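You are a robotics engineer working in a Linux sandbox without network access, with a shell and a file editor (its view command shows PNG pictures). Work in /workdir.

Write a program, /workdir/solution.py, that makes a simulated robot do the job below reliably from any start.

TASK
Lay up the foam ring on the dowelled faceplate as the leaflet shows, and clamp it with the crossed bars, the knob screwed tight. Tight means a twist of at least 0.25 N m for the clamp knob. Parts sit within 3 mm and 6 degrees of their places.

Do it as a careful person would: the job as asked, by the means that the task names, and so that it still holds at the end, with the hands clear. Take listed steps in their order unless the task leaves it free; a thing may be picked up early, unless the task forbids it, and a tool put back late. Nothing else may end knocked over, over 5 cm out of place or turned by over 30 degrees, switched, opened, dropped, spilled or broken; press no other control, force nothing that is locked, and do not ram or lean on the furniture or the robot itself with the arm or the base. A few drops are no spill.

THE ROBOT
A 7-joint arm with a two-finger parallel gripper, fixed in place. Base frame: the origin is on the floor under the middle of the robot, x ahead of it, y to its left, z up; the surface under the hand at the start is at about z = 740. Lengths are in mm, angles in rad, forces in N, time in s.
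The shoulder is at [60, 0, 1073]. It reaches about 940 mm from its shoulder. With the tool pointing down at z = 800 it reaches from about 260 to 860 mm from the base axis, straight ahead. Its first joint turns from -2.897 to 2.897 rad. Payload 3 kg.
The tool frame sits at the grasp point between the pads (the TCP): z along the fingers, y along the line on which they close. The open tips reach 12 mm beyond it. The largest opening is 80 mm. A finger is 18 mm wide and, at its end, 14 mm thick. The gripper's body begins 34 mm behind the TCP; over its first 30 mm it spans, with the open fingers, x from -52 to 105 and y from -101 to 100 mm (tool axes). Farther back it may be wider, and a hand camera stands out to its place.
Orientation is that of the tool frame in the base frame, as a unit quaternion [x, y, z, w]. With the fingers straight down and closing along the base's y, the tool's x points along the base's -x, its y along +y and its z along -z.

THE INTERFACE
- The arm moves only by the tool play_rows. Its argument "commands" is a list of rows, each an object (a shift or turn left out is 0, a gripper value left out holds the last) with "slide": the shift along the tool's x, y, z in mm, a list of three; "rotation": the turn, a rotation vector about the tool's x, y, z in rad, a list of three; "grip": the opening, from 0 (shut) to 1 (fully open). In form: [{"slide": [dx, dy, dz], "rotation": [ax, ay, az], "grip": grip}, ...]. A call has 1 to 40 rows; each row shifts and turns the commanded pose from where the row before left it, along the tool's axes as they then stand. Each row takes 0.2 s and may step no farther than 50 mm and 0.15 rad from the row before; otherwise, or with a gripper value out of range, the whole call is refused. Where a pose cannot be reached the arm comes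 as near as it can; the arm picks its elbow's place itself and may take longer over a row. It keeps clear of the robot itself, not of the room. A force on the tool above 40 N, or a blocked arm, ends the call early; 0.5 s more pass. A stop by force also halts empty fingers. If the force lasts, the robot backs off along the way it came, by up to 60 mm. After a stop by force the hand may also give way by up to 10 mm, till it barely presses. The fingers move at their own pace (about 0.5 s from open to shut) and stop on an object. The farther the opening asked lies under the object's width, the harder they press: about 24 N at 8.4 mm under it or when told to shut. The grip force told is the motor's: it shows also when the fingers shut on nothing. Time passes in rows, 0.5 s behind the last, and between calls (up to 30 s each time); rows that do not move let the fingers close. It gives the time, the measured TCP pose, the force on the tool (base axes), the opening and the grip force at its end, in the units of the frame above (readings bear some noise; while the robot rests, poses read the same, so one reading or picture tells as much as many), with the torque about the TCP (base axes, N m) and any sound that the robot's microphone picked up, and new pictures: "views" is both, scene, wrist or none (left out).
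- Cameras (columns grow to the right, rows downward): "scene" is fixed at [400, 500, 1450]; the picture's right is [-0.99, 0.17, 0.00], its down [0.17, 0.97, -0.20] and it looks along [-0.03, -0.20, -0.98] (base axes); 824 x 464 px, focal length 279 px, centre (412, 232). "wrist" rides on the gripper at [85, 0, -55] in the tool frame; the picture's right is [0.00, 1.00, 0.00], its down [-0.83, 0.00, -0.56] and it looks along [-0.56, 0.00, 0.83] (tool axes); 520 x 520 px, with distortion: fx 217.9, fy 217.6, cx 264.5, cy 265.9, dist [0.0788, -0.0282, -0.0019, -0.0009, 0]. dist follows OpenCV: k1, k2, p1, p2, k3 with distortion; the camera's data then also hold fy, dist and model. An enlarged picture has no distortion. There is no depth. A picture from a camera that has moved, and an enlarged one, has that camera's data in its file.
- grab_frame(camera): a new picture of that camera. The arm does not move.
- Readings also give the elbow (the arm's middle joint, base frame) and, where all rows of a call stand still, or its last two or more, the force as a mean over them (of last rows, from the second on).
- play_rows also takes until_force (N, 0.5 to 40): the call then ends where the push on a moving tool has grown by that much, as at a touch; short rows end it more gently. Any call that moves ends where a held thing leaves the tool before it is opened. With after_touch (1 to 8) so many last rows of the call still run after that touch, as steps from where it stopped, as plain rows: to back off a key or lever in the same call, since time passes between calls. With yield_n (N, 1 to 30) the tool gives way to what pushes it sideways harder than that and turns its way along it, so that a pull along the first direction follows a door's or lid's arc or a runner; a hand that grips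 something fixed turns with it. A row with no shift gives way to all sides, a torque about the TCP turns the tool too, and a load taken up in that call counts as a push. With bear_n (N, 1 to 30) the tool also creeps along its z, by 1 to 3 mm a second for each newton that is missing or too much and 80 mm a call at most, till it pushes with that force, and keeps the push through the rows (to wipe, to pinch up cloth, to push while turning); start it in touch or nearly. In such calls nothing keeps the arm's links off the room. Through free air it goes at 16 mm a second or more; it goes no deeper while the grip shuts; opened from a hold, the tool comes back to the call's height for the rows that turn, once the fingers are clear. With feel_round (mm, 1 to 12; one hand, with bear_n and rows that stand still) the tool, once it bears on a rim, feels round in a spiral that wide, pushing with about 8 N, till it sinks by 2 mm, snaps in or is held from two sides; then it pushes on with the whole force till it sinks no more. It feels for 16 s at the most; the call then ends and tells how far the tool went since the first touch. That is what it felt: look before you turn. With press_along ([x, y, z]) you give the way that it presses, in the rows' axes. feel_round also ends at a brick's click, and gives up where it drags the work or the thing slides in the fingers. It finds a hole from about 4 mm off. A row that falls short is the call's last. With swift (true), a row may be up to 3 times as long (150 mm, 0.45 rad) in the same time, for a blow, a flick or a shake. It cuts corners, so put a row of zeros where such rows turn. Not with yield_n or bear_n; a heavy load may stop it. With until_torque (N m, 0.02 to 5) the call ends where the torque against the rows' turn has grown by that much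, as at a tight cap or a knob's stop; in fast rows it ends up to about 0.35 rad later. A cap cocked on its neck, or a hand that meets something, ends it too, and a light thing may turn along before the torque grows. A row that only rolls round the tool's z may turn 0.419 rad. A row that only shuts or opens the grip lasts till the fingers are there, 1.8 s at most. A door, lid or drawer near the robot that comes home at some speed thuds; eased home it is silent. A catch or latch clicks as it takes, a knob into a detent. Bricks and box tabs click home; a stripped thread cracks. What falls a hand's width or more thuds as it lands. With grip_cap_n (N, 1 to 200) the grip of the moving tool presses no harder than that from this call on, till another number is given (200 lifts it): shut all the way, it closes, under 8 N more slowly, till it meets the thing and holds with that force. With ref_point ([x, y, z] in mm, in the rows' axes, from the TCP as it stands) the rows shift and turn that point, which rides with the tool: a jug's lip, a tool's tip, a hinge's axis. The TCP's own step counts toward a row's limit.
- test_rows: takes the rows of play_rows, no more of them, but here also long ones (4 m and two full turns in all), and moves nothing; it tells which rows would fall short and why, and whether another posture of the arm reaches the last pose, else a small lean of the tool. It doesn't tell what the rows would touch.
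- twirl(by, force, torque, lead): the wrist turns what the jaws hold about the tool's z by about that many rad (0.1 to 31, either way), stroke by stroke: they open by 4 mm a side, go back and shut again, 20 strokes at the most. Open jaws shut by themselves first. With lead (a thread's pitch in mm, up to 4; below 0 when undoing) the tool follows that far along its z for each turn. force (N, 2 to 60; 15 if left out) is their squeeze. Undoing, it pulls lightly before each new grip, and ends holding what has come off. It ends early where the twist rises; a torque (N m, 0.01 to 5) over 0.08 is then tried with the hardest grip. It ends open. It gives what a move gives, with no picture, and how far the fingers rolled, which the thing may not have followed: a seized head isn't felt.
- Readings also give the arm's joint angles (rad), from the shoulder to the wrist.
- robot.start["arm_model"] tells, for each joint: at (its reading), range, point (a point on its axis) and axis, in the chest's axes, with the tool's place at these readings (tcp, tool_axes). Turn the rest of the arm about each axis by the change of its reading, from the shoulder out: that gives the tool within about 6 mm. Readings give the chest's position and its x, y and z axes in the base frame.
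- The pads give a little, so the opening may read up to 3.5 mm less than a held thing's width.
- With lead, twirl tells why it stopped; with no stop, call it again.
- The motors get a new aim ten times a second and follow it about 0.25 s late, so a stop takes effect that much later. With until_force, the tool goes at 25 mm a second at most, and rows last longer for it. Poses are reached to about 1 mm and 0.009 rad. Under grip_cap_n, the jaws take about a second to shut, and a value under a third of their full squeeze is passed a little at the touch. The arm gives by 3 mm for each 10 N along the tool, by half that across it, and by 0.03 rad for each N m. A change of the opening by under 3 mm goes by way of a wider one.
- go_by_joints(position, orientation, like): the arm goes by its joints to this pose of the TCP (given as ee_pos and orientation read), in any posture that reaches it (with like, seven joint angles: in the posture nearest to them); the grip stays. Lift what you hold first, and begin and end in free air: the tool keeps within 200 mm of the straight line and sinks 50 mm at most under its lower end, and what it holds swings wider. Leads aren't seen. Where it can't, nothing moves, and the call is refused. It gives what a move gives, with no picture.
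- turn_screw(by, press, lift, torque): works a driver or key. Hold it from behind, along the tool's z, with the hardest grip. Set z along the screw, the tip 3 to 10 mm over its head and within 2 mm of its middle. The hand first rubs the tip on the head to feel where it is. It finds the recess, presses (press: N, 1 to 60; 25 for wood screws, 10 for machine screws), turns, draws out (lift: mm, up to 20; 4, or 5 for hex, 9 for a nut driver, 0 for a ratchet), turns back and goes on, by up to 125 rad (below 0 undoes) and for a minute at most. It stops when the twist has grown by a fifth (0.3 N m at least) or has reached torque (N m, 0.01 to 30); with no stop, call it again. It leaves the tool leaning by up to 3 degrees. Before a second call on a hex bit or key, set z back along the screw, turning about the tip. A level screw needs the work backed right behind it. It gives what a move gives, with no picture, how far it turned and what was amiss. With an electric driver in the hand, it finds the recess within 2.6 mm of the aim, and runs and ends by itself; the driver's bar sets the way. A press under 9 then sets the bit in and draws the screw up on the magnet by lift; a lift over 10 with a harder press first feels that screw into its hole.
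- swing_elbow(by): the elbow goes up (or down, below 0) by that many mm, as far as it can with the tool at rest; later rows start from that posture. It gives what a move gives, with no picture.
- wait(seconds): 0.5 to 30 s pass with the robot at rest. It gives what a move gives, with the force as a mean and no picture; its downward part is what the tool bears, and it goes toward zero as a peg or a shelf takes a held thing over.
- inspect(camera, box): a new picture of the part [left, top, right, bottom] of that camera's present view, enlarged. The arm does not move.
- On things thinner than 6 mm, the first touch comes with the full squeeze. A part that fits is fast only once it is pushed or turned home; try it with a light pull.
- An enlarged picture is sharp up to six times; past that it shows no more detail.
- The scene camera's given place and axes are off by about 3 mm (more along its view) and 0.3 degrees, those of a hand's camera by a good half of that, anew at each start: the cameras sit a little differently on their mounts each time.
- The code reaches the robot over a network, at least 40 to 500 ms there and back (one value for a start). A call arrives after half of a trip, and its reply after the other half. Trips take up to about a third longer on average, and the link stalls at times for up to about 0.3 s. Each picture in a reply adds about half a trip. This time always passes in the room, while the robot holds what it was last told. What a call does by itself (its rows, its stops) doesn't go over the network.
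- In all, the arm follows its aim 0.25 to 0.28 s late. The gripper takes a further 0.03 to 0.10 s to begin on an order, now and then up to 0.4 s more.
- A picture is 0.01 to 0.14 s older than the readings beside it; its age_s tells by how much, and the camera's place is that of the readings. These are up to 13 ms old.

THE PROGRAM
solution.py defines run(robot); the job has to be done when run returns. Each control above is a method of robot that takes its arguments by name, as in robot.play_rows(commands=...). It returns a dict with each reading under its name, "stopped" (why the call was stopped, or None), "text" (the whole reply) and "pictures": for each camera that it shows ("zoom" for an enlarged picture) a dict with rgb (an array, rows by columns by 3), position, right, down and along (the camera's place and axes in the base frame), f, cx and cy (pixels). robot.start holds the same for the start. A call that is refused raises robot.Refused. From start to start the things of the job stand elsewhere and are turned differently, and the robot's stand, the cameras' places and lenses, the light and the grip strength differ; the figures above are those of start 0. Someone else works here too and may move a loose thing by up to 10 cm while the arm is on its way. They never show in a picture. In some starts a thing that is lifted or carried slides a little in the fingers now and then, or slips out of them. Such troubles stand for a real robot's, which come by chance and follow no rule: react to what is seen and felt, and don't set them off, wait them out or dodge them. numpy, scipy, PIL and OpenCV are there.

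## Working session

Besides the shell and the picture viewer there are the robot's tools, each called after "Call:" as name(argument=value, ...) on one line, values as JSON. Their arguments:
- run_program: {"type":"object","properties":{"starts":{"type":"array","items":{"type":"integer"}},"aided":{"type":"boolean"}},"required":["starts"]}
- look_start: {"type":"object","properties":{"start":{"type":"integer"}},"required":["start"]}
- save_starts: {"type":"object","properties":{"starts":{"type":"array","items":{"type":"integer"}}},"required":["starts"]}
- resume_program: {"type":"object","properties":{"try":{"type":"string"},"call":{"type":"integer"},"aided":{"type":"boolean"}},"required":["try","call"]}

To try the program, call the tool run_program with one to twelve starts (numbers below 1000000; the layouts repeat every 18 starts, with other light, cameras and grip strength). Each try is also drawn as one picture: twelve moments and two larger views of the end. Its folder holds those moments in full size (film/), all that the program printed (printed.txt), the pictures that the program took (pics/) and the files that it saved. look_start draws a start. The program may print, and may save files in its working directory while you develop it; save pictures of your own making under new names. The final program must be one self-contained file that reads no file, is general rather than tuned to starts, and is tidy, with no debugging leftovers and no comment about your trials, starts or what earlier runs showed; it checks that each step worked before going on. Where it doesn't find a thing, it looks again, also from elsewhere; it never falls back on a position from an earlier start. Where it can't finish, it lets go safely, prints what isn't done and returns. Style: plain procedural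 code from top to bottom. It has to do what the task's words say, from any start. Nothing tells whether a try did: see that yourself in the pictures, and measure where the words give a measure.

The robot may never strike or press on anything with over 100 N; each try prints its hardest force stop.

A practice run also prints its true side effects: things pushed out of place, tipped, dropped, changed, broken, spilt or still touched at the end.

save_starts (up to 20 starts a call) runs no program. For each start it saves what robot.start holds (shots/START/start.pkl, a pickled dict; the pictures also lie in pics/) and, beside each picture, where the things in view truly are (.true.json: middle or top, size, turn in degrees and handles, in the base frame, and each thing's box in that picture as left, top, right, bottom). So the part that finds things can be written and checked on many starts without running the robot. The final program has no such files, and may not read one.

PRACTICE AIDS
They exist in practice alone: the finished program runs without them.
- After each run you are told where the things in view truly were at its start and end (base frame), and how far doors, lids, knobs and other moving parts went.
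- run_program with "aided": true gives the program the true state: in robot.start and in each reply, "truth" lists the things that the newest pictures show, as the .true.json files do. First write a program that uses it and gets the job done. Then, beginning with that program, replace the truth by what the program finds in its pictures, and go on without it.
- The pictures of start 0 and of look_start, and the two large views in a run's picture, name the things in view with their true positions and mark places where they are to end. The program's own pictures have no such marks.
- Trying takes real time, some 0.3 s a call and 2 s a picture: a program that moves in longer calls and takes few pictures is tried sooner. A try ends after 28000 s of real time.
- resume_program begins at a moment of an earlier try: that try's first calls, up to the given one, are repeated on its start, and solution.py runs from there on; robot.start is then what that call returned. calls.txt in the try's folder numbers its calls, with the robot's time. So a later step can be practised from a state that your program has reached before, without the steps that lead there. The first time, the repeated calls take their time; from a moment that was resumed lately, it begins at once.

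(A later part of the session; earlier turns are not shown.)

```bash
cd /workdir; for r in runs/048*; do echo == $r; awk '/do_step washer/{f=1} f' $r/log.txt | grep -E "STUD|lower_onto|twirl|PUT|SHORT|HEARD|do_step|SEATED|creep False|seen_on_seat" | sed "s/{'by.*lead': 1.5}//" | cut -c1-150 | head -40; done
```

```text
== runs/048_start109
 103  178.8 do_step washer True ==========
 118  201.9 creep False z 898.7 err [0.21 0.53 0.25] rot [ 2.38 -2.53 -3.13] F [0.5, 1.3, -0.6]
 118  201.9 lower_onto_pins True knob depth 7.8 z 898.7 err [0.21 0.53 9.75] rot [ 2.38 -2.53 -3.13] F [0.5, 1.3, -0.6]
 119  201.9 stands_on_stud STUD True
 128  212.1 creep False z 899.0 err [0.11 0.14 0.42] rot [-5.12  1.86 -0.33] F [-0.6, -0.5, -1.1]
 128  212.1 lower_onto_pins True knob depth 7.6 z 899.0 err [0.11 0.14 9.92] rot [-5.12  1.86 -0.33] F [-0.6, -0.5, -1.1]
 129  212.1 stands_on_stud STUD True
 135  224.6 creep False z 763.2 err [-0.14  0.13  3.91] rot [ 0.09 -2.45 -4.07] F [0.2, -0.4, 0.1]
 138  227.7 put_back PUT BACK
 161  265.6 lower_onto_pins True knob depth 7.3 z 899.9 err [ 0.49  0.48 10.17] rot [-4.77 -5.06 -1.81] F [-1.0, -0.1, -0.4]
 162  265.6 stands_on_stud STUD True
 173  277.6 creep False z 898.7 err [ 0.07  0.6  -0.49] rot [-6.9   0.21 -3.49] F [-0.2, 0.4, -0.1]
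 173  277.6 lower_onto_pins True knob depth 8.5 z 898.7 err [0.07 0.6  9.01] rot [-6.9   0.21 -3.49] F [-0.2, 0.4, -0.1]
 174  277.6 stands_on_stud STUD True
 175  277.6 twirl  {'stopped': None, 'ee_pos': [360.8, 444.7, 893.6], 'force': [0.3, -0.6, -0.7], 'ft_torque': [0.0, 0.02, -0.01], 'opening': 65.7, 'f
 176  345.9 twirl  {'stopped': None, 'ee_pos': [360.5, 444.9, 890.4], 'force': [-1.1, -0.6, -0.6], 'ft_torque': [0.03, -0.02, 0.03], 'opening': 66.4, 
 177  413.9 twirl  {'stopped': 'the twist at the wrist rose to the torque asked for', 'ee_pos': [360.7, 444.3, 889.7], 'force': [-0.3, -0.5, 0.0], 'ft
 181  467.0 VIEW 43 seen_on_seat
 181  467.0   fit seen_on_seat knob met 0.82 [ 0.6   0.13 -0.6 ] [ 0.01 -0.11  0.  ] at [361.34 445.76 894.16]
 181  467.0 do_step knob True ==========
== runs/048_start114
 116  189.5 do_step washer True ==========
 130  212.2 creep False z 903.8 err [1.09 0.32 4.94] rot [-2.3   5.38  4.03] F [-0.7, 0.5, 0.3]
 133  215.9 creep False z 896.9 err [-0.61 -0.18  0.04] rot [-1.78  3.48 -4.22] F [-1.4, 0.7, 0.5]
 133  215.9 lower_onto_pins True knob depth 8.0 z 896.9 err [0.29 0.32 9.54] rot [-1.78  3.48 -4.22] F [-1.4, 0.7, 0.5]
 134  215.9 stands_on_stud STUD True
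 142  225.6 creep False z 896.7 err [0.1  0.45 0.36] rot [-3.49 -2.96 -1.78] F [2.1, 0.3, -0.5]
 142  225.6 lower_onto_pins True knob depth 7.6 z 896.7 err [0.1  0.45 9.86] rot [-3.49 -2.96 -1.78] F [2.1, 0.3, -0.5]
 143  225.6 stands_on_stud STUD True
 150  238.7 creep False z 761.3 err [-0.41 -0.46  4.11] rot [0.74 3.53 0.8 ] F [0.3, -1.1, 0.9]
 153  241.9 put_back PUT BACK
 175  283.6 creep False z 898.3 err [-0.24  0.52  0.32] rot [-1.09  2.1   0.73] F [-0.8, -0.6, -0.6]
 175  283.6 lower_onto_pins True knob depth 7.7 z 898.3 err [-0.24  0.52  9.82] rot [-1.09  2.1   0.73] F [-0.8, -0.6, -0.6]
 176  283.6 stands_on_stud STUD True
 189  297.1 creep False z 898.6 err [-0.17  0.    0.21] rot [ 0.54  4.4  -1.16] F [0.3, -0.3, -0.2]
 189  297.1 lower_onto_pins True knob depth 7.8 z 898.6 err [-0.17  0.    9.71] rot [ 0.54  4.4  -1.16] F [0.3, -0.3, -0.2]
 190  297.1 stands_on_stud STUD True
 191  297.1 twirl  {'stopped': None, 'ee_pos': [445.1, -148.4, 894.9], 'force': [-0.8, -0.4, 0.2], 'ft_torque': [0.0, -0.02, 0.02], 'opening': 65.2, '
 192  364.3 twirl  {'stopped': None, 'ee_pos': [445.0, -148.3, 890.9], 'force': [0.0, -0.2, 0.4], 'ft_torque': [-0.02, 0.02, 0.01], 'opening': 64.6, '
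 193  428.0 twirl  {'stopped': 'the twist at the wrist rose to the torque asked for', 'ee_pos': [444.7, -148.2, 889.7], 'force': [1.2, 0.7, -1.1], 'ft
 197  474.9 VIEW 43 seen_on_seat
 197  474.9   fit seen_on_seat knob met 0.85 [ 0.34 -0.37 -0.71] [ 0.79 -0.04  0.  ] at [ 445.82 -147.53  893.47]
 197  474.9 do_step knob True ==========
== runs/048_start121
 116  211.8 do_step washer True ==========
 131  236.9 lower_onto_pins True knob depth 7.1 z 899.5 err [-0.24  0.02 10.41] rot [ 4.03 -1.98 -0.66] F [0.6, 2.4, -0.2]
 132  236.9 stands_on_stud STUD True
 140  247.0 lower_onto_pins True knob depth 7.9 z 899.0 err [0.07 0.68 9.62] rot [ 2.92 -2.35 -0.66] F [-4.1, 2.0, -0.4]
 141  247.0 stands_on_stud STUD True
 148  255.9 creep False z 905.6 err [ 0.99 -0.19  4.68] rot [-0.72 -3.45 -3.5 ] F [0.2, 0.3, 0.3]
 151  259.7 lower_onto_pins True knob depth 7.7 z 899.2 err [-0.31  1.21  9.78] rot [-3.55 -3.47 -3.51] F [0.3, 0.6, -0.6]
 152  259.7 stands_on_stud STUD True
 161  277.3 put_back PUT BACK
 172  300.1 creep False z 777.2 err [-0.17 -0.19 12.23] rot [-3.04 -4.77  2.12] F [0.0, 0.6, 0.1]
 180  311.4 creep False z 777.0 err [ 0.56  0.01 12.03] rot [-5.68 -1.93  1.81] F [-1.1, 0.4, 2.0]
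 187  322.0 creep False z 777.3 err [ 1.04  0.17 12.33] rot [ 0.   -0.   -3.89] F [-1.2, -0.1, 1.1]
 195  333.1 creep False z 777.1 err [-0.15  0.16 12.13] rot [-0.48  1.94 -3.93] F [-0.3, 0.2, 0.6]
 215  362.1 creep False z 905.5 err [-0.2   0.09  4.57] rot [ 3.88 -0.34 -1.12] F [-0.1, 0.0, 0.1]
 217  364.9 creep False z 905.0 err [-0.5   0.09  4.07] rot [ 2.36  0.95 -1.14] F [-1.3, 0.7, 0.2]
 219  367.3 creep False z 905.7 err [-0.4  -0.51  4.77] rot [ 1.06 -0.57 -1.14] F [0.3, 0.7, -0.2]
 222  371.8 creep False z 898.3 err [ 0.2   0.49 -0.63] rot [-1.76 -0.8  -1.16] F [-0.1, 0.0, -0.7]
 222  371.8 lower_onto_pins True knob depth 8.6 z 898.3 err [-0.3   1.39  8.87] rot [-1.76 -0.8  -1.16] F [-0.1, 0.0, -0.7]
 223  371.8 stands_on_stud STUD True
 224  371.8 twirl  {'stopped': None, 'ee_pos': [361.0, 374.4, 894.4], 'force': [0.7, 0.3, 0.0], 'ft_torque': [-0.04, 0.01, -0.01], 'opening': 66.5, 'f
 225  439.0 twirl  {'stopped': None, 'ee_pos': [360.9, 374.9, 890.8], 'force': [0.0, 0.1, 0.6], 'ft_torque': [0.0, 0.0, 0.0], 'opening': 65.9, 'finger
 226  502.1 twirl  {'stopped': 'the twist at the wrist rose to the torque asked for', 'ee_pos': [360.8, 375.2, 889.9], 'force': [0.2, 0.6, 1.0], 'ft_t
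 230  551.4 VIEW 52 seen_on_seat
 230  551.4   fit seen_on_seat knob met 0.89 [ 0.42 -0.08 -0.45] [-0.14  0.38  0.  ] at [361.29 375.68 893.52]
 230  551.4 do_step knob True ==========
== runs/048_start123
```

```bash
cd /workdir; ls; ls src; wc -l src/*; cat mk.sh mkdrop.sh ev.sh
```

```text
b1.py
b2.py
ba.py
cal14.npy
devlib.py
e1.py
ev.sh
final_v1.py
h1.py
h2.py
h3.py
h4.py
h5.py
h6.py
h7.py
h8.py
h9.py
hook_126.py
hook_bars.py
hook_edge.py
hook_hang.py
hook_hang2.py
hook_knob.py
hook_meas.py
layouts.pkl
layouts.py
lib.py
lib_old.py
lint.py
m1.py
m2.py
m3.py
mk.sh
mkdrop.sh
mkfirst.sh
mkres.sh
mkset.py
off.py
pics
q1.py
q2.py
resume.py
resumev.py
runs
shots
show.py
simplan.py
snip1.py
snip2.py
snip3.py
solution.py
src
src_bak1
src_bak10
src_bak2
src_bak3
src_bak4
src_bak5
src_bak6
src_bak7
src_bak8
src_bak9
start0
t1.py
t10.py
t11.py
t12.py
t2.py
t3.py
t4.py
t5.py
t6.py
t7.py
t8.py
t9.py
tile.py
truth.py
vw.py
a_kit.py
b_arm.py
c_vision.py
d_plate.py
debug.py
e_plan.py
f_act.py
run_survey.py
  375 src/a_kit.py
   89 src/b_arm.py
  409 src/c_vision.py
  147 src/d_plate.py
  151 src/debug.py
  300 src/e_plan.py
  504 src/f_act.py
   12 src/run_survey.py
 1987 total
cd /workdir/src; cat a_kit.py b_arm.py c_vision.py d_plate.py e_plan.py > ../lib.py
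[ -f f_act.py ] && cat f_act.py >> ../lib.py
cat ../lib.py debug.py > ../solution.py
sh /workdir/mk.sh; sed -i "s/^_DROP, _STOP = .*/_DROP, _STOP = $1, $2/" /workdir/solution.py; grep -n "^_DROP, " /workdir/solution.py
for d in "$@"; do echo "== $d $(tail -1 /workdir/runs/$d/printed.txt)"; grep -E "SLID|DROPPED|MOVING|STAND|FALLEN|FELL|UNSEEN|SETTLE|NONE|NOT SEATED|PUT BACK|GONE|SHORT|HEARD|slide |lower_onto_pins False|do_step .* False" /workdir/runs/$d/log.txt | cut -c1-${W:-170} | head -${N:-14}; done
```

```bash
cd /workdir; bash ev.sh 048_start123 | head -150
```

```text
== 048_start123 cpu 100 views 68 placed 0
  32   66.9 follow SHORT z 980.9 err [165.75  86.18   4.3 ] rot [    0.       0.   -1565.53] F [0.0, 0.1, 0.6] | stopped in row 1: the held thing left the tool; th
  37   73.6 seen_on_pins FELL False
  41   79.6 find_parts FALLEN prop [(array([574.61, 272.22, 757.29]), 1.57, 0.69)]
  59  125.0 find_parts FALLEN prop [(array([ 441.91, -110.37,  757.29]), 1.57, 0.76)]
  66  147.6 stand_up STAND UP tilt 1.56 True
  74  167.6 stand_up STAND UP tilt 1.56 True
  82  187.7 stand_up STAND UP tilt 1.56 True
  90  207.7 stand_up STAND UP tilt 1.56 True
  98  227.8 stand_up STAND UP tilt 1.56 True
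 106  247.9 stand_up STAND UP tilt 1.56 True
 114  268.1 stand_up STAND UP tilt 1.56 True
 121  287.4 stand_up STAND UP tilt 1.56 True
 129  309.0 stand_up STAND UP tilt 1.56 True
 137  329.0 stand_up STAND UP tilt 1.56 True
```

```bash
cd /workdir; cat src/a_kit.py src/b_arm.py
```

```text
"""Lay up the foam ring on the dowelled faceplate and clamp it, in the leaflet's order.

The hand's camera measures the plate and the parts by fitting their edges. Each part is then measured again from
near, picked up, measured in the fingers, lowered over its pins by touch and checked on its seat. A part that
slips out is looked for and, if it has toppled, stood up again.

Lengths are in mm, angles in rad. A pose is a 4x4 matrix in the base frame. A part's own frame lies in its top
face, z up: at its hole, or for a foam segment at the centre of the ring, with x through the segment's middle.
"""
import itertools

import cv2
import numpy as np
from scipy import ndimage
from scipy.spatial import KDTree
from scipy.spatial.transform import Rotation

# ---------------------------------------------------------------- the kit and the robot

STEPS = ['prop'] + ['green'] * 4 + ['cream'] * 4 + ['pink'] * 4 + ['plain', 'blue', 'washer', 'knob']
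SEGMENTS = {'green': (109.0, 30.0), 'cream': (105.0, 15.0), 'pink': (101.0, 30.0)}    # outer radius, holes' degrees
ROUNDS = {'prop': 17.0, 'washer': 16.0, 'knob': 22.0}                                 # outer radius
BARS = ('plain', 'blue')
HEIGHT = dict(prop=75.0, green=25.0, cream=25.0, pink=25.0, plain=20.0, blue=20.0, washer=10.0, knob=28.0,
              plate=21.0)
SEAT = dict(prop=75.0, green=25.0, cream=50.0, pink=75.0, plain=95.0, blue=95.0, washer=105.0, knob=133.0)
RING_INNER, SEGMENT_HOLE, STUD_HOLE, KNOB_HUB, KNOB_STAR = 63.1, 4.8, 5.8, 11.0, 16.0
BAR_HALF_LENGTH, BAR_HALF_WIDTH, NOTCH_HALF = 100.0, 17.0, 17.9
PLATE_RADIUS, PLATE_HEIGHT, DOWEL_HEIGHT, STUD_HEIGHT = 120.0, 21.0, 90.0, 122.5
LEAFLET_HALF, LEAFLET_SLOPE = 214.0, 0.42
DOWEL_ANGLES = np.radians([quarter + side for quarter in (0, 90, 180, 270) for side in (-15, 15)])
DOWELS = 84.1 * np.c_[np.cos(DOWEL_ANGLES), np.sin(DOWEL_ANGLES)]
GRASP_HEIGHT = dict(prop=-7.0, green=-3.0, cream=-3.0, pink=-3.0, plain=-2.0, blue=-2.0, washer=3.5, knob=-6.0)
PITCHES = (0.0, -0.12, 0.12, -0.25, 0.25, 0.4)
SIDE_PITCHES = (-0.2, -0.3, -0.4, 0.8, 0.88, -0.1, 0.0, 0.7, 0.6, 0.15, 0.3, 0.45)
STEADY = dict(prop=0.22, washer=0.6, knob=0.3)      # tilt from which a part rocks upright by itself
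APPROACH_GAP, RELEASE_GAP, HOVER = 13.0, 8.0, 42.0
TIPPING_OPENING, BAR_END_GRASP, PAST_UPRIGHT = 50.0, 82.0, 0.2
NUDGES = ((0, 0), (0.9, 0.5), (-0.9, -0.5), (-0.5, 0.9), (0.5, -0.9))
# Freeing a segment: how far toward the joint a neighbour is hooked (None: dragged), and how far aside it is drawn.
FREEING_ROUNDS = ((0.22, 0.1), (None, 0.35), (0.4, 0.2), (None, 0.7), (0.22, -0.15), (None, 0.0))
THREAD_PITCH, THREAD_RUN, KNOB_TORQUE = 1.5, 9.5, 0.45

# Hue (degrees) and range of saturation in the plane of log(R/G), log(B/G), against the grey of the table.
COLOURS = dict(green=(-160, 0.18, 2.0), cream=(-70, 0.10, 0.42), pink=(-5, 0.18, 0.9), blue=(135, 0.22, 3.0),
               plain=(-58, 0.30, 1.3), prop=(-58, 0.30, 1.3), plate=(-33, 0.35, 1.5))
# How far to each side of an expected edge the picture is searched, round by round of a fit.
WIDE_SPANS, SPANS, FINE_SPANS = (20, 10, 5, 2, 1), (5, 3, 2, 1.2, 0.8), (3, 2, 1.2, 0.8)

TABLE_GUESS = 740.0
SHOULDER = np.array([60.0, 0.0, 1073.0])
WRIST_NEAR, WRIST_FAR = 222.0, 709.0        # usable distances from the shoulder to the wrist
YAW_RANGE = (-1.75, 3.3)                    # usable yaw of the tool against the arm's direction
CAMERA_PLACE = np.array([85.0, 0.0, -55.0])
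CAMERA_AXES = np.array([[0.0, 1.0, 0.0], [-0.827, 0.0, -0.562], [-0.562, 0.0, 0.827]])
# Where the hand looks at the plate from: the wrist's turn, its pitch, the distance and how far aside.
CHECK_STANDS = ((0.0, 0.3, 215, 0), (2.0, 0.0, 215, 0))
PLATE_STANDS = ((0.0, 0.5, 235, 0), (-1.3, 0.0, 165, 60), (-0.3, 0.0, 165, -70), (0.6, 0.15, 290, 100),
                (1.4, -0.15, 235, -80), (2.0, 0.0, 165, 70), (2.9, 0.0, 175, -40))
UP = np.array([0.0, 0.0, 1.0])

job = {}    # what is known of the arm, the table and the parts


# ---------------------------------------------------------------- poses

def pose(place=(0, 0, 0), turn=(0, 0, 0)):
    matrix = np.eye(4)
    matrix[:3, :3] = cv2.Rodrigues(np.array(turn, float))[0]
    matrix[:3, 3] = place
    return matrix


def flat(x, y, z, yaw=0.0):
    return pose((x, y, z), (0, 0, yaw))


def tool_down(place, yaw, pitch=0.0):
    """Fingers down, the camera behind them as seen along yaw; a positive pitch swings the tips backward."""
    return flat(*place, yaw) @ pose(turn=(0, np.pi + pitch, 0))


def shifted(matrix, shift):
    return pose(shift) @ matrix


def raised(matrix, height):
    return shifted(matrix, (0, 0, height))


def at_height(matrix, z):
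    return raised(matrix, z - matrix[2, 3])


def inverse(matrix):
    return np.linalg.inv(matrix)


def apply(matrix, points):
    return np.asarray(points, float) @ matrix[:3, :3].T + matrix[:3, 3]


def turn_of(matrix):
    return Rotation.from_matrix(matrix[:3, :3]).as_rotvec()


def angle_between(a, b):
    return np.linalg.norm(turn_of(inverse(a) @ b))


def yaw_of(matrix):
    return np.arctan2(matrix[1, 0], matrix[0, 0])


def lean_of(matrix):
    return np.arccos(min(1.0, abs(matrix[2, 2])))


def backed(tool, distance):
    """The tool drawn back from a grasp, as straight up as the pads' plane allows."""
    way = UP - tool[2, 1] * tool[:3, 1]
    return shifted(tool, distance * way / np.linalg.norm(way))


def direction(angle):
    return np.array([np.cos(angle), np.sin(angle), 0.0])


def polar(place):
    x, y = np.asarray(place[:2]) - SHOULDER[:2]
    return np.hypot(x, y), np.arctan2(y, x)


def lean_and_yaw(tool):
    """Splits the tool's orientation into its lean from straight down and its yaw, unwound as the wrist has it."""
    axis = np.cross(-UP, tool[:3, 2])
    lean = axis / max(np.linalg.norm(axis), 1e-9) * np.arccos(np.clip(-tool[2, 2], -1, 1))
    upright = pose(turn=-lean) @ tool
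    neutral = polar(tool[:3, 3])[1] + np.mean(YAW_RANGE)
    yaw = np.arctan2(-upright[1, 0], -upright[0, 0])
    return lean, neutral + (yaw - neutral + np.pi) % (2 * np.pi) - np.pi


def wrist_turn(tool):
    return lean_and_yaw(tool)[1] - polar(tool[:3, 3])[1]


def wrist_strain(tool):
    return abs(wrist_turn(tool) - np.mean(YAW_RANGE))


def wrist_of(tool):
    """The middle of the wrist, and that of the forearm's end, which stands out beside it."""
    behind = tool[:3, 3] - 207.0 * tool[:3, 2]
    inward = SHOULDER - behind - (SHOULDER - behind) @ tool[:3, 2] * tool[:3, 2]
    x, y, _ = inward @ tool[:3, :3] / np.linalg.norm(inward)
    return apply(tool, [(88 * x, 88 * y, -207), (88 * x - 85 * y, 88 * y + 85 * x, -207)])


def in_reach(tool, spare=0.0):
    return (WRIST_NEAR + spare < np.linalg.norm(wrist_of(tool)[0] - SHOULDER) < WRIST_FAR - spare
            and YAW_RANGE[0] + spare / 100 < wrist_turn(tool) < YAW_RANGE[1] - spare / 100)


# ---------------------------------------------------------------- shapes

def own_middle(kind):
    """The middle of the part's top face, in its own frame."""
    return np.array([0.92 * (SEGMENTS[kind][0] + RING_INNER) / 2 if kind in SEGMENTS else 0.0, 0.0, 0.0])


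def middle(kind, where):
    return apply(where, own_middle(kind))


def beyond_both(a, b):
    """Signed distance from a corner whose two faces lie at the signed distances a and b."""
    return np.hypot(np.maximum(a, 0), np.maximum(b, 0)) + np.minimum(np.maximum(a, b), 0)


def outline_distance(kind, x, y):
    """Signed distance from the part's outline as seen from above, in its own frame."""
    if kind in SEGMENTS:
        radius = np.hypot(x, y)
        a, b = np.maximum(radius - SEGMENTS[kind][0], RING_INNER - radius), (np.abs(y) - x) * np.sqrt(0.5)
    elif kind in BARS:
        a, b = np.abs(x) - BAR_HALF_LENGTH, np.abs(y) - BAR_HALF_WIDTH
    else:
        return np.hypot(x, y) - ROUNDS.get(kind, PLATE_RADIUS)
    return beyond_both(a, b)


def solid_distance(kind, where, points):
    x, y, z = apply(inverse(where), points).T
    return beyond_both(outline_distance(kind, x, y), np.maximum(z, -z - HEIGHT[kind]))


def arc_edge(centre, radius, count, span=np.pi, outward=1, cap=1):
    """Edge samples, one to a row: point, tangent, normal of the side face, normal of the top or bottom face.

    A sample without the last lies on a round side and shows only in outline."""
    angles = np.linspace(-span, span, count, endpoint=span < np.pi)
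    radial = np.c_[np.cos(angles), np.sin(angles), np.zeros(count)]
    return np.c_[centre + radius * radial, np.cross(UP, radial), outward * radial, np.tile(cap * UP, (count, 1))]


def line_edge(start, end, count, side, cap=1):
    tangent = np.subtract(end, start) / np.linalg.norm(np.subtract(end, start))
    return np.c_[np.linspace(start, end, count), np.tile(np.r_[tangent, side, cap * UP], (count, 1))]


def hole_edge(centre, radius, cap=1):
    return arc_edge(centre, radius, 20, outward=0, cap=cap)


def side_edges(radius, top, bottom, count):
    sides = [direction(angle) for angle in np.arange(48) * np.pi / 24]
    return [line_edge(radius * side - top * UP, radius * side - bottom * UP, count, side, 0) for side in sides]


def segment_edges(kind):
    outer, holes = SEGMENTS[kind]
    edges = []
    for z, cap in ((0.0, 1), (-HEIGHT[kind], -1)):
        edges += [arc_edge((0, 0, z), outer, 36, 0.74, 1, cap), arc_edge((0, 0, z), RING_INNER, 24, 0.72, -1, cap)]
        for side in (-1, 1):
            along, out = direction(side * np.pi / 4), direction(side * 3 * np.pi / 4)
            origin = z * UP - 0.5 * out
            edges.append(line_edge(origin + (RING_INNER + 3) * along, origin + (outer - 3) * along, 14, out, cap))
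            edges.append(hole_edge(z * UP + np.hypot(*DOWELS[0]) * direction(side * np.radians(holes)),
                                   SEGMENT_HOLE, cap))
    return edges


def bar_edges(kind):
    length, width, notched = BAR_HALF_LENGTH, BAR_HALF_WIDTH, 1 if kind == 'plain' else -1
    edges = []
    for z, cap in ((0.0, 1), (-HEIGHT[kind], -1)):
        floor = -HEIGHT[kind] / 2 if cap == notched else z
        edges.append(hole_edge((0, 0, floor), STUD_HOLE, cap))
        for s in (-1, 1):
            edges += [line_edge((e * 21, s * width, z), (e * 97, s * width, z), 16, (0, s, 0), cap) for e in (-1, 1)]
            edges.append(line_edge((-14, s * width, floor), (14, s * width, floor), 6, (0, s, 0), cap))
            edges.append(line_edge((s * length, -14, z), (s * length, 14, z), 14, (s, 0, 0), cap))
            if cap == notched:
                edges.append(line_edge((s * NOTCH_HALF, -14, z), (s * NOTCH_HALF, 14, z), 10, (-s, 0, 0), cap))
    return edges


def round_edges(kind):
    radius, depth = ROUNDS[kind], KNOB_STAR if kind == 'knob' else HEIGHT[kind]
    hole = 5.3 if kind == 'knob' else STUD_HOLE
    edges = [arc_edge((0, 0, 0), radius, 48), hole_edge((0, 0, 0), hole),
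             arc_edge((0, 0, -depth), radius, 48, cap=-1), hole_edge((0, 0, -HEIGHT[kind]), hole, -1)]
    if kind == 'knob':
        edges.append(arc_edge((0, 0, -HEIGHT[kind]), KNOB_HUB, 32, outward=0, cap=-1))
        edges += side_edges(radius - 0.5, 3, depth - 3, 6) + side_edges(KNOB_HUB, depth + 3, HEIGHT[kind] - 2, 5)
    if kind == 'prop':
        edges += side_edges(radius, 4, depth - 4, 14)
    return edges


EDGES = {kind: np.vstack(segment_edges(kind)) for kind in SEGMENTS}
EDGES.update({kind: np.vstack(bar_edges(kind)) for kind in BARS})
EDGES.update({kind: np.vstack(round_edges(kind)) for kind in ROUNDS})
EDGES['rim'] = arc_edge((0, 0, 0), PLATE_RADIUS, 90)
EDGES['tips'] = np.vstack([arc_edge((x, y, DOWEL_HEIGHT), 2.1, 12) for x, y in DOWELS])
EDGES['plate'] = np.vstack([EDGES['rim'], EDGES['tips'], arc_edge((0, 0, STUD_HEIGHT), 4.0, 16)])


def face_points(kind):
    """Points all over the part's top face and along its edges."""
    x, y = np.mgrid[-120:121:8, -120:121:8].reshape(2, -1)
    inside = outline_distance(kind, x, y) < 0
    return np.vstack([np.c_[x, y, 0 * x][inside], EDGES[kind][:, :3]])


POINTS = {kind: face_points(kind) for kind in EDGES if kind in HEIGHT}
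PINS = [(x, y, 4.0, DOWEL_HEIGHT) for x, y in DOWELS] + [(0.0, 0.0, 5.0, STUD_HEIGHT)]
POINTS['plate'] = np.vstack([face_points('rim')] + [arc_edge((x, y, z), radius, 8)[:, :3] for x, y, radius, top in PINS
                                                     for z in np.linspace(10, top, 12)])
POINTS['leaflet'] = np.array([(LEAFLET_SLOPE * up, side, up) for up in range(0, 290, 10)
                              for side in np.linspace(-LEAFLET_HALF - 10, LEAFLET_HALF + 10, 45)])

# Boxes round the hand, in the tool's frame: body, its swell, the box at its back, camera, bracket, wrist.
HAND_BOXES = [((-22, -103, -100), (22, 103, -34)), ((-32, -70, -100), (32, 70, -50)), ((-53, -35, -100), (0, 35, -55)),
              ((72, -16, -80), (108, 16, -40)), ((0, -8, -100), (85, 8, -66)), ((-65, -90, -190), (65, 90, -105))]


def finger_boxes(opening):
    boxes = []
    for inner, outer, near, far in ((0, 14, -8, 12), (4, 21, -21, -8), (4, 27, -34, -21)):
        inner, outer = inner + opening / 2, outer + opening / 2
        boxes += [((-9, inner, near), (9, outer, far)), ((-9, -outer, near), (9, -inner, far))]
    return boxes


def corners(low, high):
    return np.array(list(itertools.product(*zip(low, high))), float)


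HAND_CORNERS = np.vstack([corners(*box) for box in HAND_BOXES])


# ---------------------------------------------------------------- what lies where

def apart(kind, a, b):
    """The farthest that a point of the part lies apart in these two poses."""
    points = np.array([(0, 0, 0), (0, 0, -HEIGHT[kind])]) if kind in ROUNDS else EDGES[kind][::7, :3]
    return np.linalg.norm(apply(a, points) - apply(b, points), axis=1).max()


def tilt_of(kind, where):
    """How far the part is from upright; all but the knob and the bars are alike both ways up."""
    return np.arccos(np.clip(where[2, 2], -1, 1)) if kind in BARS + ('knob',) else lean_of(where)


def is_toppled(kind, where):
    return tilt_of(kind, where) > (0.3 if kind in ROUNDS else 0.7)


def is_upside_down(kind, where):
    return tilt_of(kind, where) > 2.2


def above_table(kind, where):
    return apply(where, POINTS[kind])[:, 2].min() - job['table']


def is_plain_upright(kind, where):
    return tilt_of(kind, where) < 0.01 and above_table(kind, where) < 1


def is_over_plate(place, margin):
    return np.linalg.norm(place[:2] - job['plate'][:2, 3]) < PLATE_RADIUS + margin


def placed_parts():
    return [(kind, job['plate'] @ seat) for kind, seat in job['placed']]


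def solids_near(place, but=None):
    """The plate, the parts on it and the loose parts round this place, as (kind, pose)."""
    solids = [(part['kind'], part['pose']) for part in job['parts'] if part is not but]
    solids += placed_parts() + [('plate', job['plate'])]
    return [(kind, where) for kind, where in solids if solid_distance(kind, where, [place])[0] < 130]


def steps_left():
    return STEPS[len(job['placed']):]


def kinds_left():
    return list(dict.fromkeys(steps_left()))


def missing_kinds():
    found = [part['kind'] for part in job['parts']]
    return [kind for kind in kinds_left() if found.count(kind) < steps_left().count(kind)]


def is_lost(kind):
    """Tells whether the part that is due has been found once and is now missing."""
    return job['stretch'] is not None and kind == steps_left()[0] and kind in missing_kinds()


def forget(part):
    job['parts'] = [other for other in job['parts'] if other is not part]


def within_table(place):
    """How far the place lies inside the stretch of the table over which the kit was laid out."""
    return cv2.pointPolygonTest(job['stretch'], tuple(place[:2]), True)


# ---------------------------------------------------------------- the arm

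def tool_now():
    reading = job['reading']
    return pose(reading['ee_pos'], Rotation.from_quat(reading['orientation']).as_rotvec())


def is_at(aim, slack):
    return np.linalg.norm(tool_now()[:3, 3] - aim[:3, 3]) < slack and angle_between(tool_now(), aim) < slack / 200


def note(reading, aim=None, trust=0.0):
    """Takes in a reply and tells whether the arm got to the aim.

    The arm wanders about its aim, more so in fast moves. The pose from which the next rows count is therefore moved
    toward the measured one only by the share trust."""
    job['reading'] = reading
    expected = aim is not None and not reading['stopped']
    if expected and not is_at(aim, 5):
        job['reading'] = job['robot'].wait(seconds=1.5)
    arrived = expected and is_at(aim, 11)
    job['aim'] = tool_now()
    if arrived:
        job['aim'] = shifted(job['aim'], (1 - trust) * (aim[:3, 3] - job['aim'][:3, 3]))
    return arrived


def rows_between(start, end, step):
    turn = turn_of(inverse(start) @ end)
    shift = end[:3, 3] - start[:3, 3]
    count = int(max(1, np.ceil(np.linalg.norm(shift) / step), np.ceil(np.linalg.norm(turn) / 0.14)))
    axes = [(start @ pose(turn=turn * i / count))[:3, :3] for i in range(count)]
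    return [{'slide': (a.T @ shift / count).tolist(), 'rotation': (turn / count).tolist()} for a in axes]


def follow(path, step=45.0, opening=None, **options):
    """Moves the tool through the poses of the path. Tells whether it got to the last one."""
    rows, aims = [], []
    aim = job['aim']
    for end in path:
        for row in rows_between(aim, end, step):
            aim = aim @ pose(row['slide'], row['rotation'])
            rows.append(row)
            aims.append(aim)
    if opening is not None:
        rows[0]['grip'] = min(opening / 80.0, 1.0)
    for first in range(0, len(rows), 40):
        reply = job['robot'].play_rows(commands=rows[first:first + 40], **options)
        if not note(reply, aims[first:first + 40][-1], 0.5 if step < 4 else 0.15):
            return False
    return True


def set_grip(opening):
    note(job['robot'].play_rows(commands=[{'grip': min(opening / 80.0, 1.0)}]), job['aim'])
    return job['reading']['opening']


def level_path(start, end):
    """Straight from pose to pose, round the zone too near the shoulder, the wrist turning within its range."""
    (lean_a, yaw_a), (lean_b, yaw_b) = lean_and_yaw(start), lean_and_yaw(end)
    nearest = min(polar(start[:3, 3])[0], polar(end[:3, 3])[0], 360.0)
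    count = int(max(1, np.ceil(np.linalg.norm(end[:3, 3] - start[:3, 3]) / 38), np.ceil(abs(yaw_b - yaw_a) / 0.125),
                    np.ceil(np.linalg.norm(lean_b - lean_a) / 0.06)))
    path = []
    for share in np.arange(1, count + 1) / count:
        place = start[:3, 3] + share * (end[:3, 3] - start[:3, 3])
        radius, azimuth = polar(place)
        place = place + max(0.0, nearest - radius) * direction(azimuth)
        lean, yaw = lean_a + share * (lean_b - lean_a), yaw_a + share * (yaw_b - yaw_a)
        path.append(pose(place, lean) @ tool_down((0, 0, 0), yaw))
    return path


def travel_height(hanging=15.0):
    return job['table'] + PLATE_HEIGHT + STUD_HEIGHT + hanging + 25.0


def go_to(target, hanging=15.0, opening=None):
    """Up, across above the stud with what hangs under the tool, and down to the target, where it settles."""
    start, height = job['aim'], travel_height(hanging)
    if np.linalg.norm(target[:2, 3] - start[:2, 3]) < 25 and angle_between(start, target) < 0.3:
        return follow([target] * 3, opening=opening)
    if start[2, 3] < height - 5 and not follow([at_height(start, height)]):
        return False
    path = level_path(job['aim'], at_height(target, max(height, target[2, 3])))
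    return follow(path + [path[-1]] + [target] * 4, opening=opening)
```

```bash
cd /workdir; cat src/e_plan.py
```

```text
# ---------------------------------------------------------------- planning

def stack_points():
    return np.vstack([apply(where, POINTS[kind]) for kind, where in placed_parts() + [('plate', job['plate'])]])


def everything_but(part):
    """Points on the plate, what is on it, the leaflet and the other loose parts."""
    points = [apply(other['pose'], POINTS[other['kind']]) for other in job['parts'] if other is not part]
    return np.vstack(points + [stack_points(), apply(job['leaflet'], POINTS['leaflet'])])


def obstacles(part, where):
    points = everything_but(part)
    return points[np.linalg.norm(points - middle(part['kind'], where), axis=1) < 340]


def hand_clearance(tool, opening, points):
    own = apply(inverse(tool), points)
    own = own[(np.abs(own - (25, 0, -80)) < (110, 130, 130)).all(1)]
    forearm = wrist_of(tool)[1]
    least = min(apply(tool, HAND_CORNERS)[:, 2].min() - job['table'] - 6,
                np.linalg.norm(points - forearm, axis=1).min(initial=forearm[2] - job['table']) - 58)
    if apply(tool, corners((-9, -opening / 2 - 14, 12), (9, opening / 2 + 14, 12)))[:, 2].min() < job['table']:
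        return 0.0
    for low, high in HAND_BOXES + finger_boxes(opening):
        outside = np.maximum(np.maximum(low - own, own - high), 0)
        least = min(least, np.sqrt((outside ** 2).sum(1).min(initial=1e4)))
    return least


def grip_width(kind):
    return SEGMENTS[kind][0] - RING_INNER + 0.6 if kind in SEGMENTS else 2 * ROUNDS.get(kind, BAR_HALF_WIDTH)


def grasps(kind):
    """The ways to hold the part, as (awkwardness, the tool's pose in the part's frame)."""
    z = GRASP_HEIGHT[kind]
    if kind in SEGMENTS:
        radius = (SEGMENTS[kind][0] + RING_INNER - 0.6) / 2
        holds = [(2 * angle ** 2 / 0.3, radius * direction(angle) + z * UP, angle + side * np.pi / 2)
                 for angle in np.linspace(-0.56, 0.56, 9) for side in (-1, 1)]
    elif kind in BARS:
        holds = [(abs(offset - 42) / 20, offset * direction(yaw) + z * UP, yaw)
                 for offset in (37, 42, 49, 56) for yaw in (0, np.pi)]
    else:
        holds = [(0.0, z * UP, yaw) for yaw in np.arange(24) * np.pi / 12]
    pitches = (0.0,) if kind == 'knob' else (0.0, -0.1, 0.1) if kind == 'washer' else PITCHES
    return [(cost + 4 * abs(pitch), tool_down(place, yaw, pitch)) for cost, place, yaw in holds for pitch in pitches]


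def free_seats(kind, where):
    """The poses, in the plate's frame, in which this part may be laid; a round one as it is turned now."""
    if kind in SEGMENTS:
        turns = np.arange(4) * np.pi / 2 + (0 if kind == 'cream' else np.pi / 4)
        seats = [flat(0, 0, SEAT[kind], turn) for turn in turns]
        taken = [seat for name, seat in job['placed'] if name == kind]
        return [seat for seat in seats if not any(np.allclose(seat, other) for other in taken)]
    if kind in BARS:
        return [flat(0, 0, SEAT[kind], turn + (kind == 'plain') * np.pi / 2) for turn in (0, np.pi)]
    return [flat(0, 0, SEAT[kind], turn) for turn in np.arange(8) * np.pi / 4 + yaw_of(inverse(job['plate']) @ where)]


def seat_for(kind, where, grasp):
    """The free seat that the arm reaches most easily with this grasp, or None."""
    best, least = None, np.inf
    for seat in free_seats(kind, where):
        tool = job['plate'] @ seat @ grasp
        strain = wrist_strain(tool)
        if strain < least and all(in_reach(at_height(tool, job['plate'][2, 3] + z)) for z in (90, 190)):
            best, least = seat, strain
    return best


def room_to_pick(part, tool, points):
    """The hand's clearance in this grasp of the part; none where the arm cannot go there and lift."""
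    spare = 15.0 * part['failures']
    if not (in_reach(tool, spare) and in_reach(raised(tool, 140), spare)):
        return 0.0
    return hand_clearance(tool, grip_width(part['kind']) + APPROACH_GAP, points)


def plan_pick(part, where=None):
    """The best grasp of the part that the arm reaches, there and at a seat, with the hand clear: (cost, grasp)."""
    kind, where = part['kind'], part['pose'] if where is None else where
    best, points = (np.inf, None), obstacles(part, where)
    for cost, grasp in sorted(grasps(kind), key=lambda option: option[0]):
        if cost >= best[0] or is_toppled(kind, where):
            break
        tool = where @ grasp
        room = room_to_pick(part, tool, points)
        cost += 0.3 * max(0.0, 14 - room) + 0.5 * (not in_reach(tool, 15 * part['failures'] + 15)) + 4 * lean_of(tool)
        if room > 3.5 and cost < best[0] and seat_for(kind, where, grasp) is not None:
            best = (cost, grasp)
    return best


def slide_is_free(part, where, shift):
    """Tells whether the part can slide by this shift, clear of all else and within the stretch of the table in use."""
    kind, points = part['kind'], obstacles(part, shifted(where, shift / 2))
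    rooms = [solid_distance(kind, shifted(where, share * shift), points).min(initial=99)
             for share in np.linspace(0, 1, 6)]
    return min(rooms) > min(6.0, rooms[0] - 0.5) and within_table(middle(kind, where) + shift) > 15


def press_spots(kind, where):
    if is_toppled(kind, where):
        heights = apply(where, POINTS[kind])[:, 2]
        top = POINTS[kind][heights > heights.max() - 1.5]
        groups = [top[top[:, 0] > 0], top[top[:, 0] < 0]] if kind in BARS else [top]
        return apply(where, [group.mean(0) for group in groups if len(group)])
    if kind in SEGMENTS:
        return apply(where, [(SEGMENTS[kind][0] + RING_INNER) / 2 * direction(angle) for angle in (0, -0.35, 0.35)])
    return apply(where, [(offset, 0, 0) for offset in ((-32, 32, -60, 60) if kind in BARS else (0,))])


def can_press(tool, opening, shift, points, spare=5.0):
    """Tells whether the hand can come down to this pose and go on by the shift, clear of the points."""
    ways = [shifted(tool, share * shift) for share in (0, 0.5, 1)]
    return (all(in_reach(way, spare) and in_reach(raised(way, 140), spare) for way in ways)
            and all(hand_clearance(way, opening, points) > 4 for way in ways))


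def plan_press(spots, shift, points, spare):
    """A pose in which the shut fingers' tips rest on one of the spots and can go on by this shift, or None."""
    leans, turns = (0.0, 0.2, 0.4, 0.6, -0.42, 0.8), np.radians((0, 180, 30, -30, 150, 210, 60, -60, 120, 240, 90, -90))
    tools = (tool_down(spot, polar(spot)[1] + turn, lean) @ pose((9 * np.sign(lean), 0, -12))
             for lean, spot, turn in itertools.product(leans, spots, turns))
    return next((tool for tool in tools if can_press(tool, 0.0, shift, points, spare)), None)


def fingertip_poses(where, shift, points):
    """For each open finger, a pose in which it rests on the segment and can go on by this shift, clear of the stud."""
    points, tools = points[points[:, 2] > where[2, 3] + 5], []
    for side in (1, -1):
        for roll, radius, angle in itertools.product((0.1, 0.2, 0.3), (78, 86, 94), (0.0, 0.55, -0.55)):
            tip = shifted(where, -shift / 2) @ tool_down(radius * direction(angle), angle + side * np.pi / 2)
            tool = tip @ pose(turn=(side * roll, 0, 0)) @ pose((0, -side * 54, -12))
            if can_press(tool, 80.0, shift, points):
                tools.append(tool)
                break
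    return sorted(tools, key=wrist_strain)


def hook_poses(kind, where, along, shift, points):
    """Poses in which one open finger hangs behind the segment, at about that angle along it, and can pull it so."""
    points, own = points[points[:, 2] > where[2, 3] - 45], apply(where, POINTS[kind])
    tilts = sorted(itertools.product((0.0, 0.25, -0.25, 0.42, -0.42), repeat=2), key=np.linalg.norm)
    for (roll, pitch), angle in itertools.product(tilts, (along, 0.8 * along)):
        spot = (RING_INNER - 15) * direction(angle) - 9 * UP
        tools = [where @ tool_down(spot, angle + turn, pitch) @ pose(turn=(roll, 0, 0)) @ pose((0, side, -12))
                 for turn in np.arange(24) * np.pi / 12 for side in (47, -47)]
        for tool in sorted(tools, key=wrist_strain):
            if can_press(tool, 80.0, 0.6 * shift, points) and hand_clearance(tool, 80.0, own) > 3:
                yield tool


def side_grasps(part, where):
    """The ways open to hold a toppled round part so that pitching the hand tilts it: (the hand's pitch, grasp)."""
    kind = part['kind']
    points = np.vstack([obstacles(part, where), apply(where, POINTS[kind])])
    yaws = np.arctan2(where[1, 2], where[0, 2]) + np.arange(0, 2 * np.pi, np.pi if lean_of(where) > 0.2 else np.pi / 4)
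    rolls, depths = ((0.0, 0.25, -0.25), (14, 61, 38)) if kind == 'prop' else ((0.0,), (7,))
    for rise, roll, depth, pitch, yaw in itertools.product((0, 6), rolls, depths, SIDE_PITCHES, yaws):
        spot, rolled = apply(where, (0, 0, -depth)), pose(turn=roll * direction(yaw))
        spot[2] = max(spot[2], job['table'] + max(0.0, above_table(kind, where)) + 17)
        tool = shifted(rolled, spot) @ tool_down(max(rise, 26 * abs(roll)) * UP, yaw, pitch)
        if room_to_pick(part, tool, points) > 3.5:
            yield pitch, inverse(where) @ tool


def on_table(kind, held, tool):
    return raised(tool, -above_table(kind, tool @ held))


def righting_pitch(kind, held, goal):
    """The hand's pitch that sets the held part on the table with about that tilt, as (miss, pitch), or None."""
    tools = {pitch: tool_down((600, 0, 0), np.pi * (pitch > 0), pitch) for pitch in np.arange(-0.9, 1.4, 0.03)}
    for miss, pitch in sorted((abs(tilt_of(kind, tool @ held) - goal), pitch) for pitch, tool in tools.items()):
        if miss < STEADY[kind] and hand_clearance(on_table(kind, held, tools[pitch]), 60, np.zeros((0, 3))) > 4:
            return max(miss, 0.1), pitch
    return None


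def free_spots(part):
    """Places on the table with room round them, the roomiest first."""
    places = make_grid(job['plate'][:2, 3], 720, 30.0).reshape(-1, 2)
    places = np.array([place for place in places if within_table(place) > 40 and 330 < polar(place)[0] < 700])
    rooms = KDTree(everything_but(part)[:, :2]).query(places)[0]
    return [places[index] for index in np.argsort(-rooms)[:25] if rooms[index] > 40]


def set_down_poses(part, held, pitch, spots):
    """The poses in which the hand, so pitched, can set the held part down on one of these spots."""
    kind = part['kind']
    for spot in spots:
        points = obstacles(part, flat(*spot, job['table']))
        for turn in np.array((0, -1, 1, -2, 2, -3, 3, -4)) * 0.5 + 2.9 * (pitch > 0.3):
            tool = on_table(kind, held, tool_down((*spot, 0), polar(spot)[1] + turn, pitch))
            if (in_reach(tool, 25) and in_reach(raised(tool, 180), 25) and hand_clearance(tool, 60, points) > 4
                    and solid_distance(kind, tool @ held, points).min(initial=99) > 20):
                yield tool


def plan_righting(part, where, spots):
    """A grasp of the toppled part and the tool's pose in which it then stands on one of the spots, or None.

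    A knob that lies upside down is first brought onto its rim."""
    goal = np.pi / 2 if is_upside_down(part['kind'], where) else 0.0
    holds = [grasp for _, grasp in itertools.islice(side_grasps(part, where), 60)]
    options = [(righting_pitch(part['kind'], inverse(grasp), goal), grasp) for grasp in holds]
    for (_, pitch), grasp in sorted((option for option in options if option[0]), key=lambda option: option[0][0]):
        for tool in set_down_poses(part, inverse(grasp), pitch, spots):
            return grasp, tool
    return None


def plan_moving(part, spots):
    """A grasp of the toppled part and the tool's pose for laying it where it can then be stood up, or None."""
    for pitch, grasp in itertools.islice(side_grasps(part, part['pose']), 2):
        for tool in set_down_poses(part, inverse(grasp), pitch, spots[:8]):
            if plan_righting(part, tool @ inverse(grasp), spots[:8]) is not None:
                return grasp, tool
    return None


def plan_tipping(part, where):
    """The start and the rising shift of a push that tips a segment or bar from its edge onto its bottom, or None."""
    kind = part['kind']
    own, points = apply(where, POINTS[kind]), obstacles(part, where)
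    height, back = own[:, 2].max() - job['table'], np.arctan2(-where[1, 2], -where[0, 2])
    for yaw, turn in itertools.product((back,) if kind in BARS else (back, back + np.pi), (0, np.pi)):
        way = direction(yaw)
        place = own.mean(0) + (((own - own.mean(0)) @ way).min() - 17) * way
        tool = tool_down((*place[:2], job['table'] + 0.65 * height + 6.5), yaw + turn)
        shift = (12 + 0.65 * height) * (way + 0.7 * UP)
        if (slide_is_free(part, where, height * way) and can_press(tool, TIPPING_OPENING, shift, points)
                and hand_clearance(tool, TIPPING_OPENING, own) > 4):
            return tool, shift
    return None


def laying_paths(part, pitch):
    """The paths by which the hand, at first so pitched, can lay down a hanging bar with its foot on the table."""
    place, length = middle(part['kind'], part['pose']), BAR_HALF_LENGTH + BAR_END_GRASP
    spots = sorted(free_spots(part), key=lambda spot: np.linalg.norm(spot - place[:2]))
    for spot, turn in itertools.product(spots, (0.0, 0.5, -0.5, 1.0, -1.0)):
        yaw, centre = polar(spot)[1] + turn + 2.9 * (pitch > 0), np.r_[spot, job['table']]
        way, points = np.sign(pitch) * direction(yaw), obstacles(part, pose(centre))
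        path = [tool_down(centre + length * ((1.1 * np.sin(tilt) - 0.55) * way + np.cos(tilt) * UP), yaw, lean)
                for tilt, lean in np.linspace((PAST_UPRIGHT, pitch), (1.47, 0.0), 14)]
        if (all(within_table(centre + end * way) > 0 for end in (-length / 2, length / 2))
                and np.linalg.norm(points[:, :2] - spot, axis=1).min(initial=999) > 0.7 * length
                and all(in_reach(tool, 25) and hand_clearance(tool, 60, points) > 4 for tool in path)):
            yield path


def plan_turning_over(part, where):
    """A grasp at one end of a bar that lies upside down, and a path that lays it down the right way up, or None."""
    points = obstacles(part, where)
    for pitch, end in itertools.product((0.8, 0.6, 0.45, -0.35, 0.3), (1, -1)):
        yaw = yaw_of(where) + np.pi * (end * pitch < 0)
        tool = tool_down(apply(where, (end * BAR_END_GRASP, 0, -16.5)), yaw, pitch)
        if room_to_pick(part, tool, points) > 3.5:
            for path in laying_paths(part, pitch - np.sign(pitch) * (np.pi / 2 + PAST_UPRIGHT)):
                return inverse(where) @ tool, path
    return None


def pick_cost(part, where):
    """How awkward it would be to pick the part, or to put it right, if it lay there."""
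    kind = part['kind']
    if not is_toppled(kind, where):
        return plan_pick(part, where)[0]
    if kind in ROUNDS:
        return 0.0 if any(side_grasps(part, where)) else np.inf
    return 0.0 if (plan_turning_over if is_upside_down(kind, where) else plan_tipping)(part, where) else np.inf


def plan_slide(part):
    """A shift that brings the part to where it can be picked, with the pose for pressing on it, or None.

    A round part on its side is rolled rather than dragged along its axis."""
    kind, where = part['kind'], part['pose']
    farthest = 35 if is_toppled(kind, where) and kind not in BARS else 140
    best, least = None, np.inf
    for distance, angle in itertools.product((15, 28, 45, 70, 100, 140), np.arange(16) * np.pi / 8):
        shift = distance * direction(angle)
        if distance / 30 < least - 1e-6 and slide_is_free(part, where, shift):
            dragged = abs(direction(angle) @ where[:3, 2]) * (kind in ROUNDS)
            cost = distance / 30 + 2 * dragged + pick_cost(part, shifted(where, shift))
            if cost < least:
                shift = min(distance, farthest) * direction(angle)
                points = obstacles(part, shifted(where, shift / 2))
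                tool = plan_press(press_spots(kind, where), shift, points, 5 + 15.0 * part['failures'])
                if tool is not None:
                    best, least = (shift, tool), cost
    return best
```

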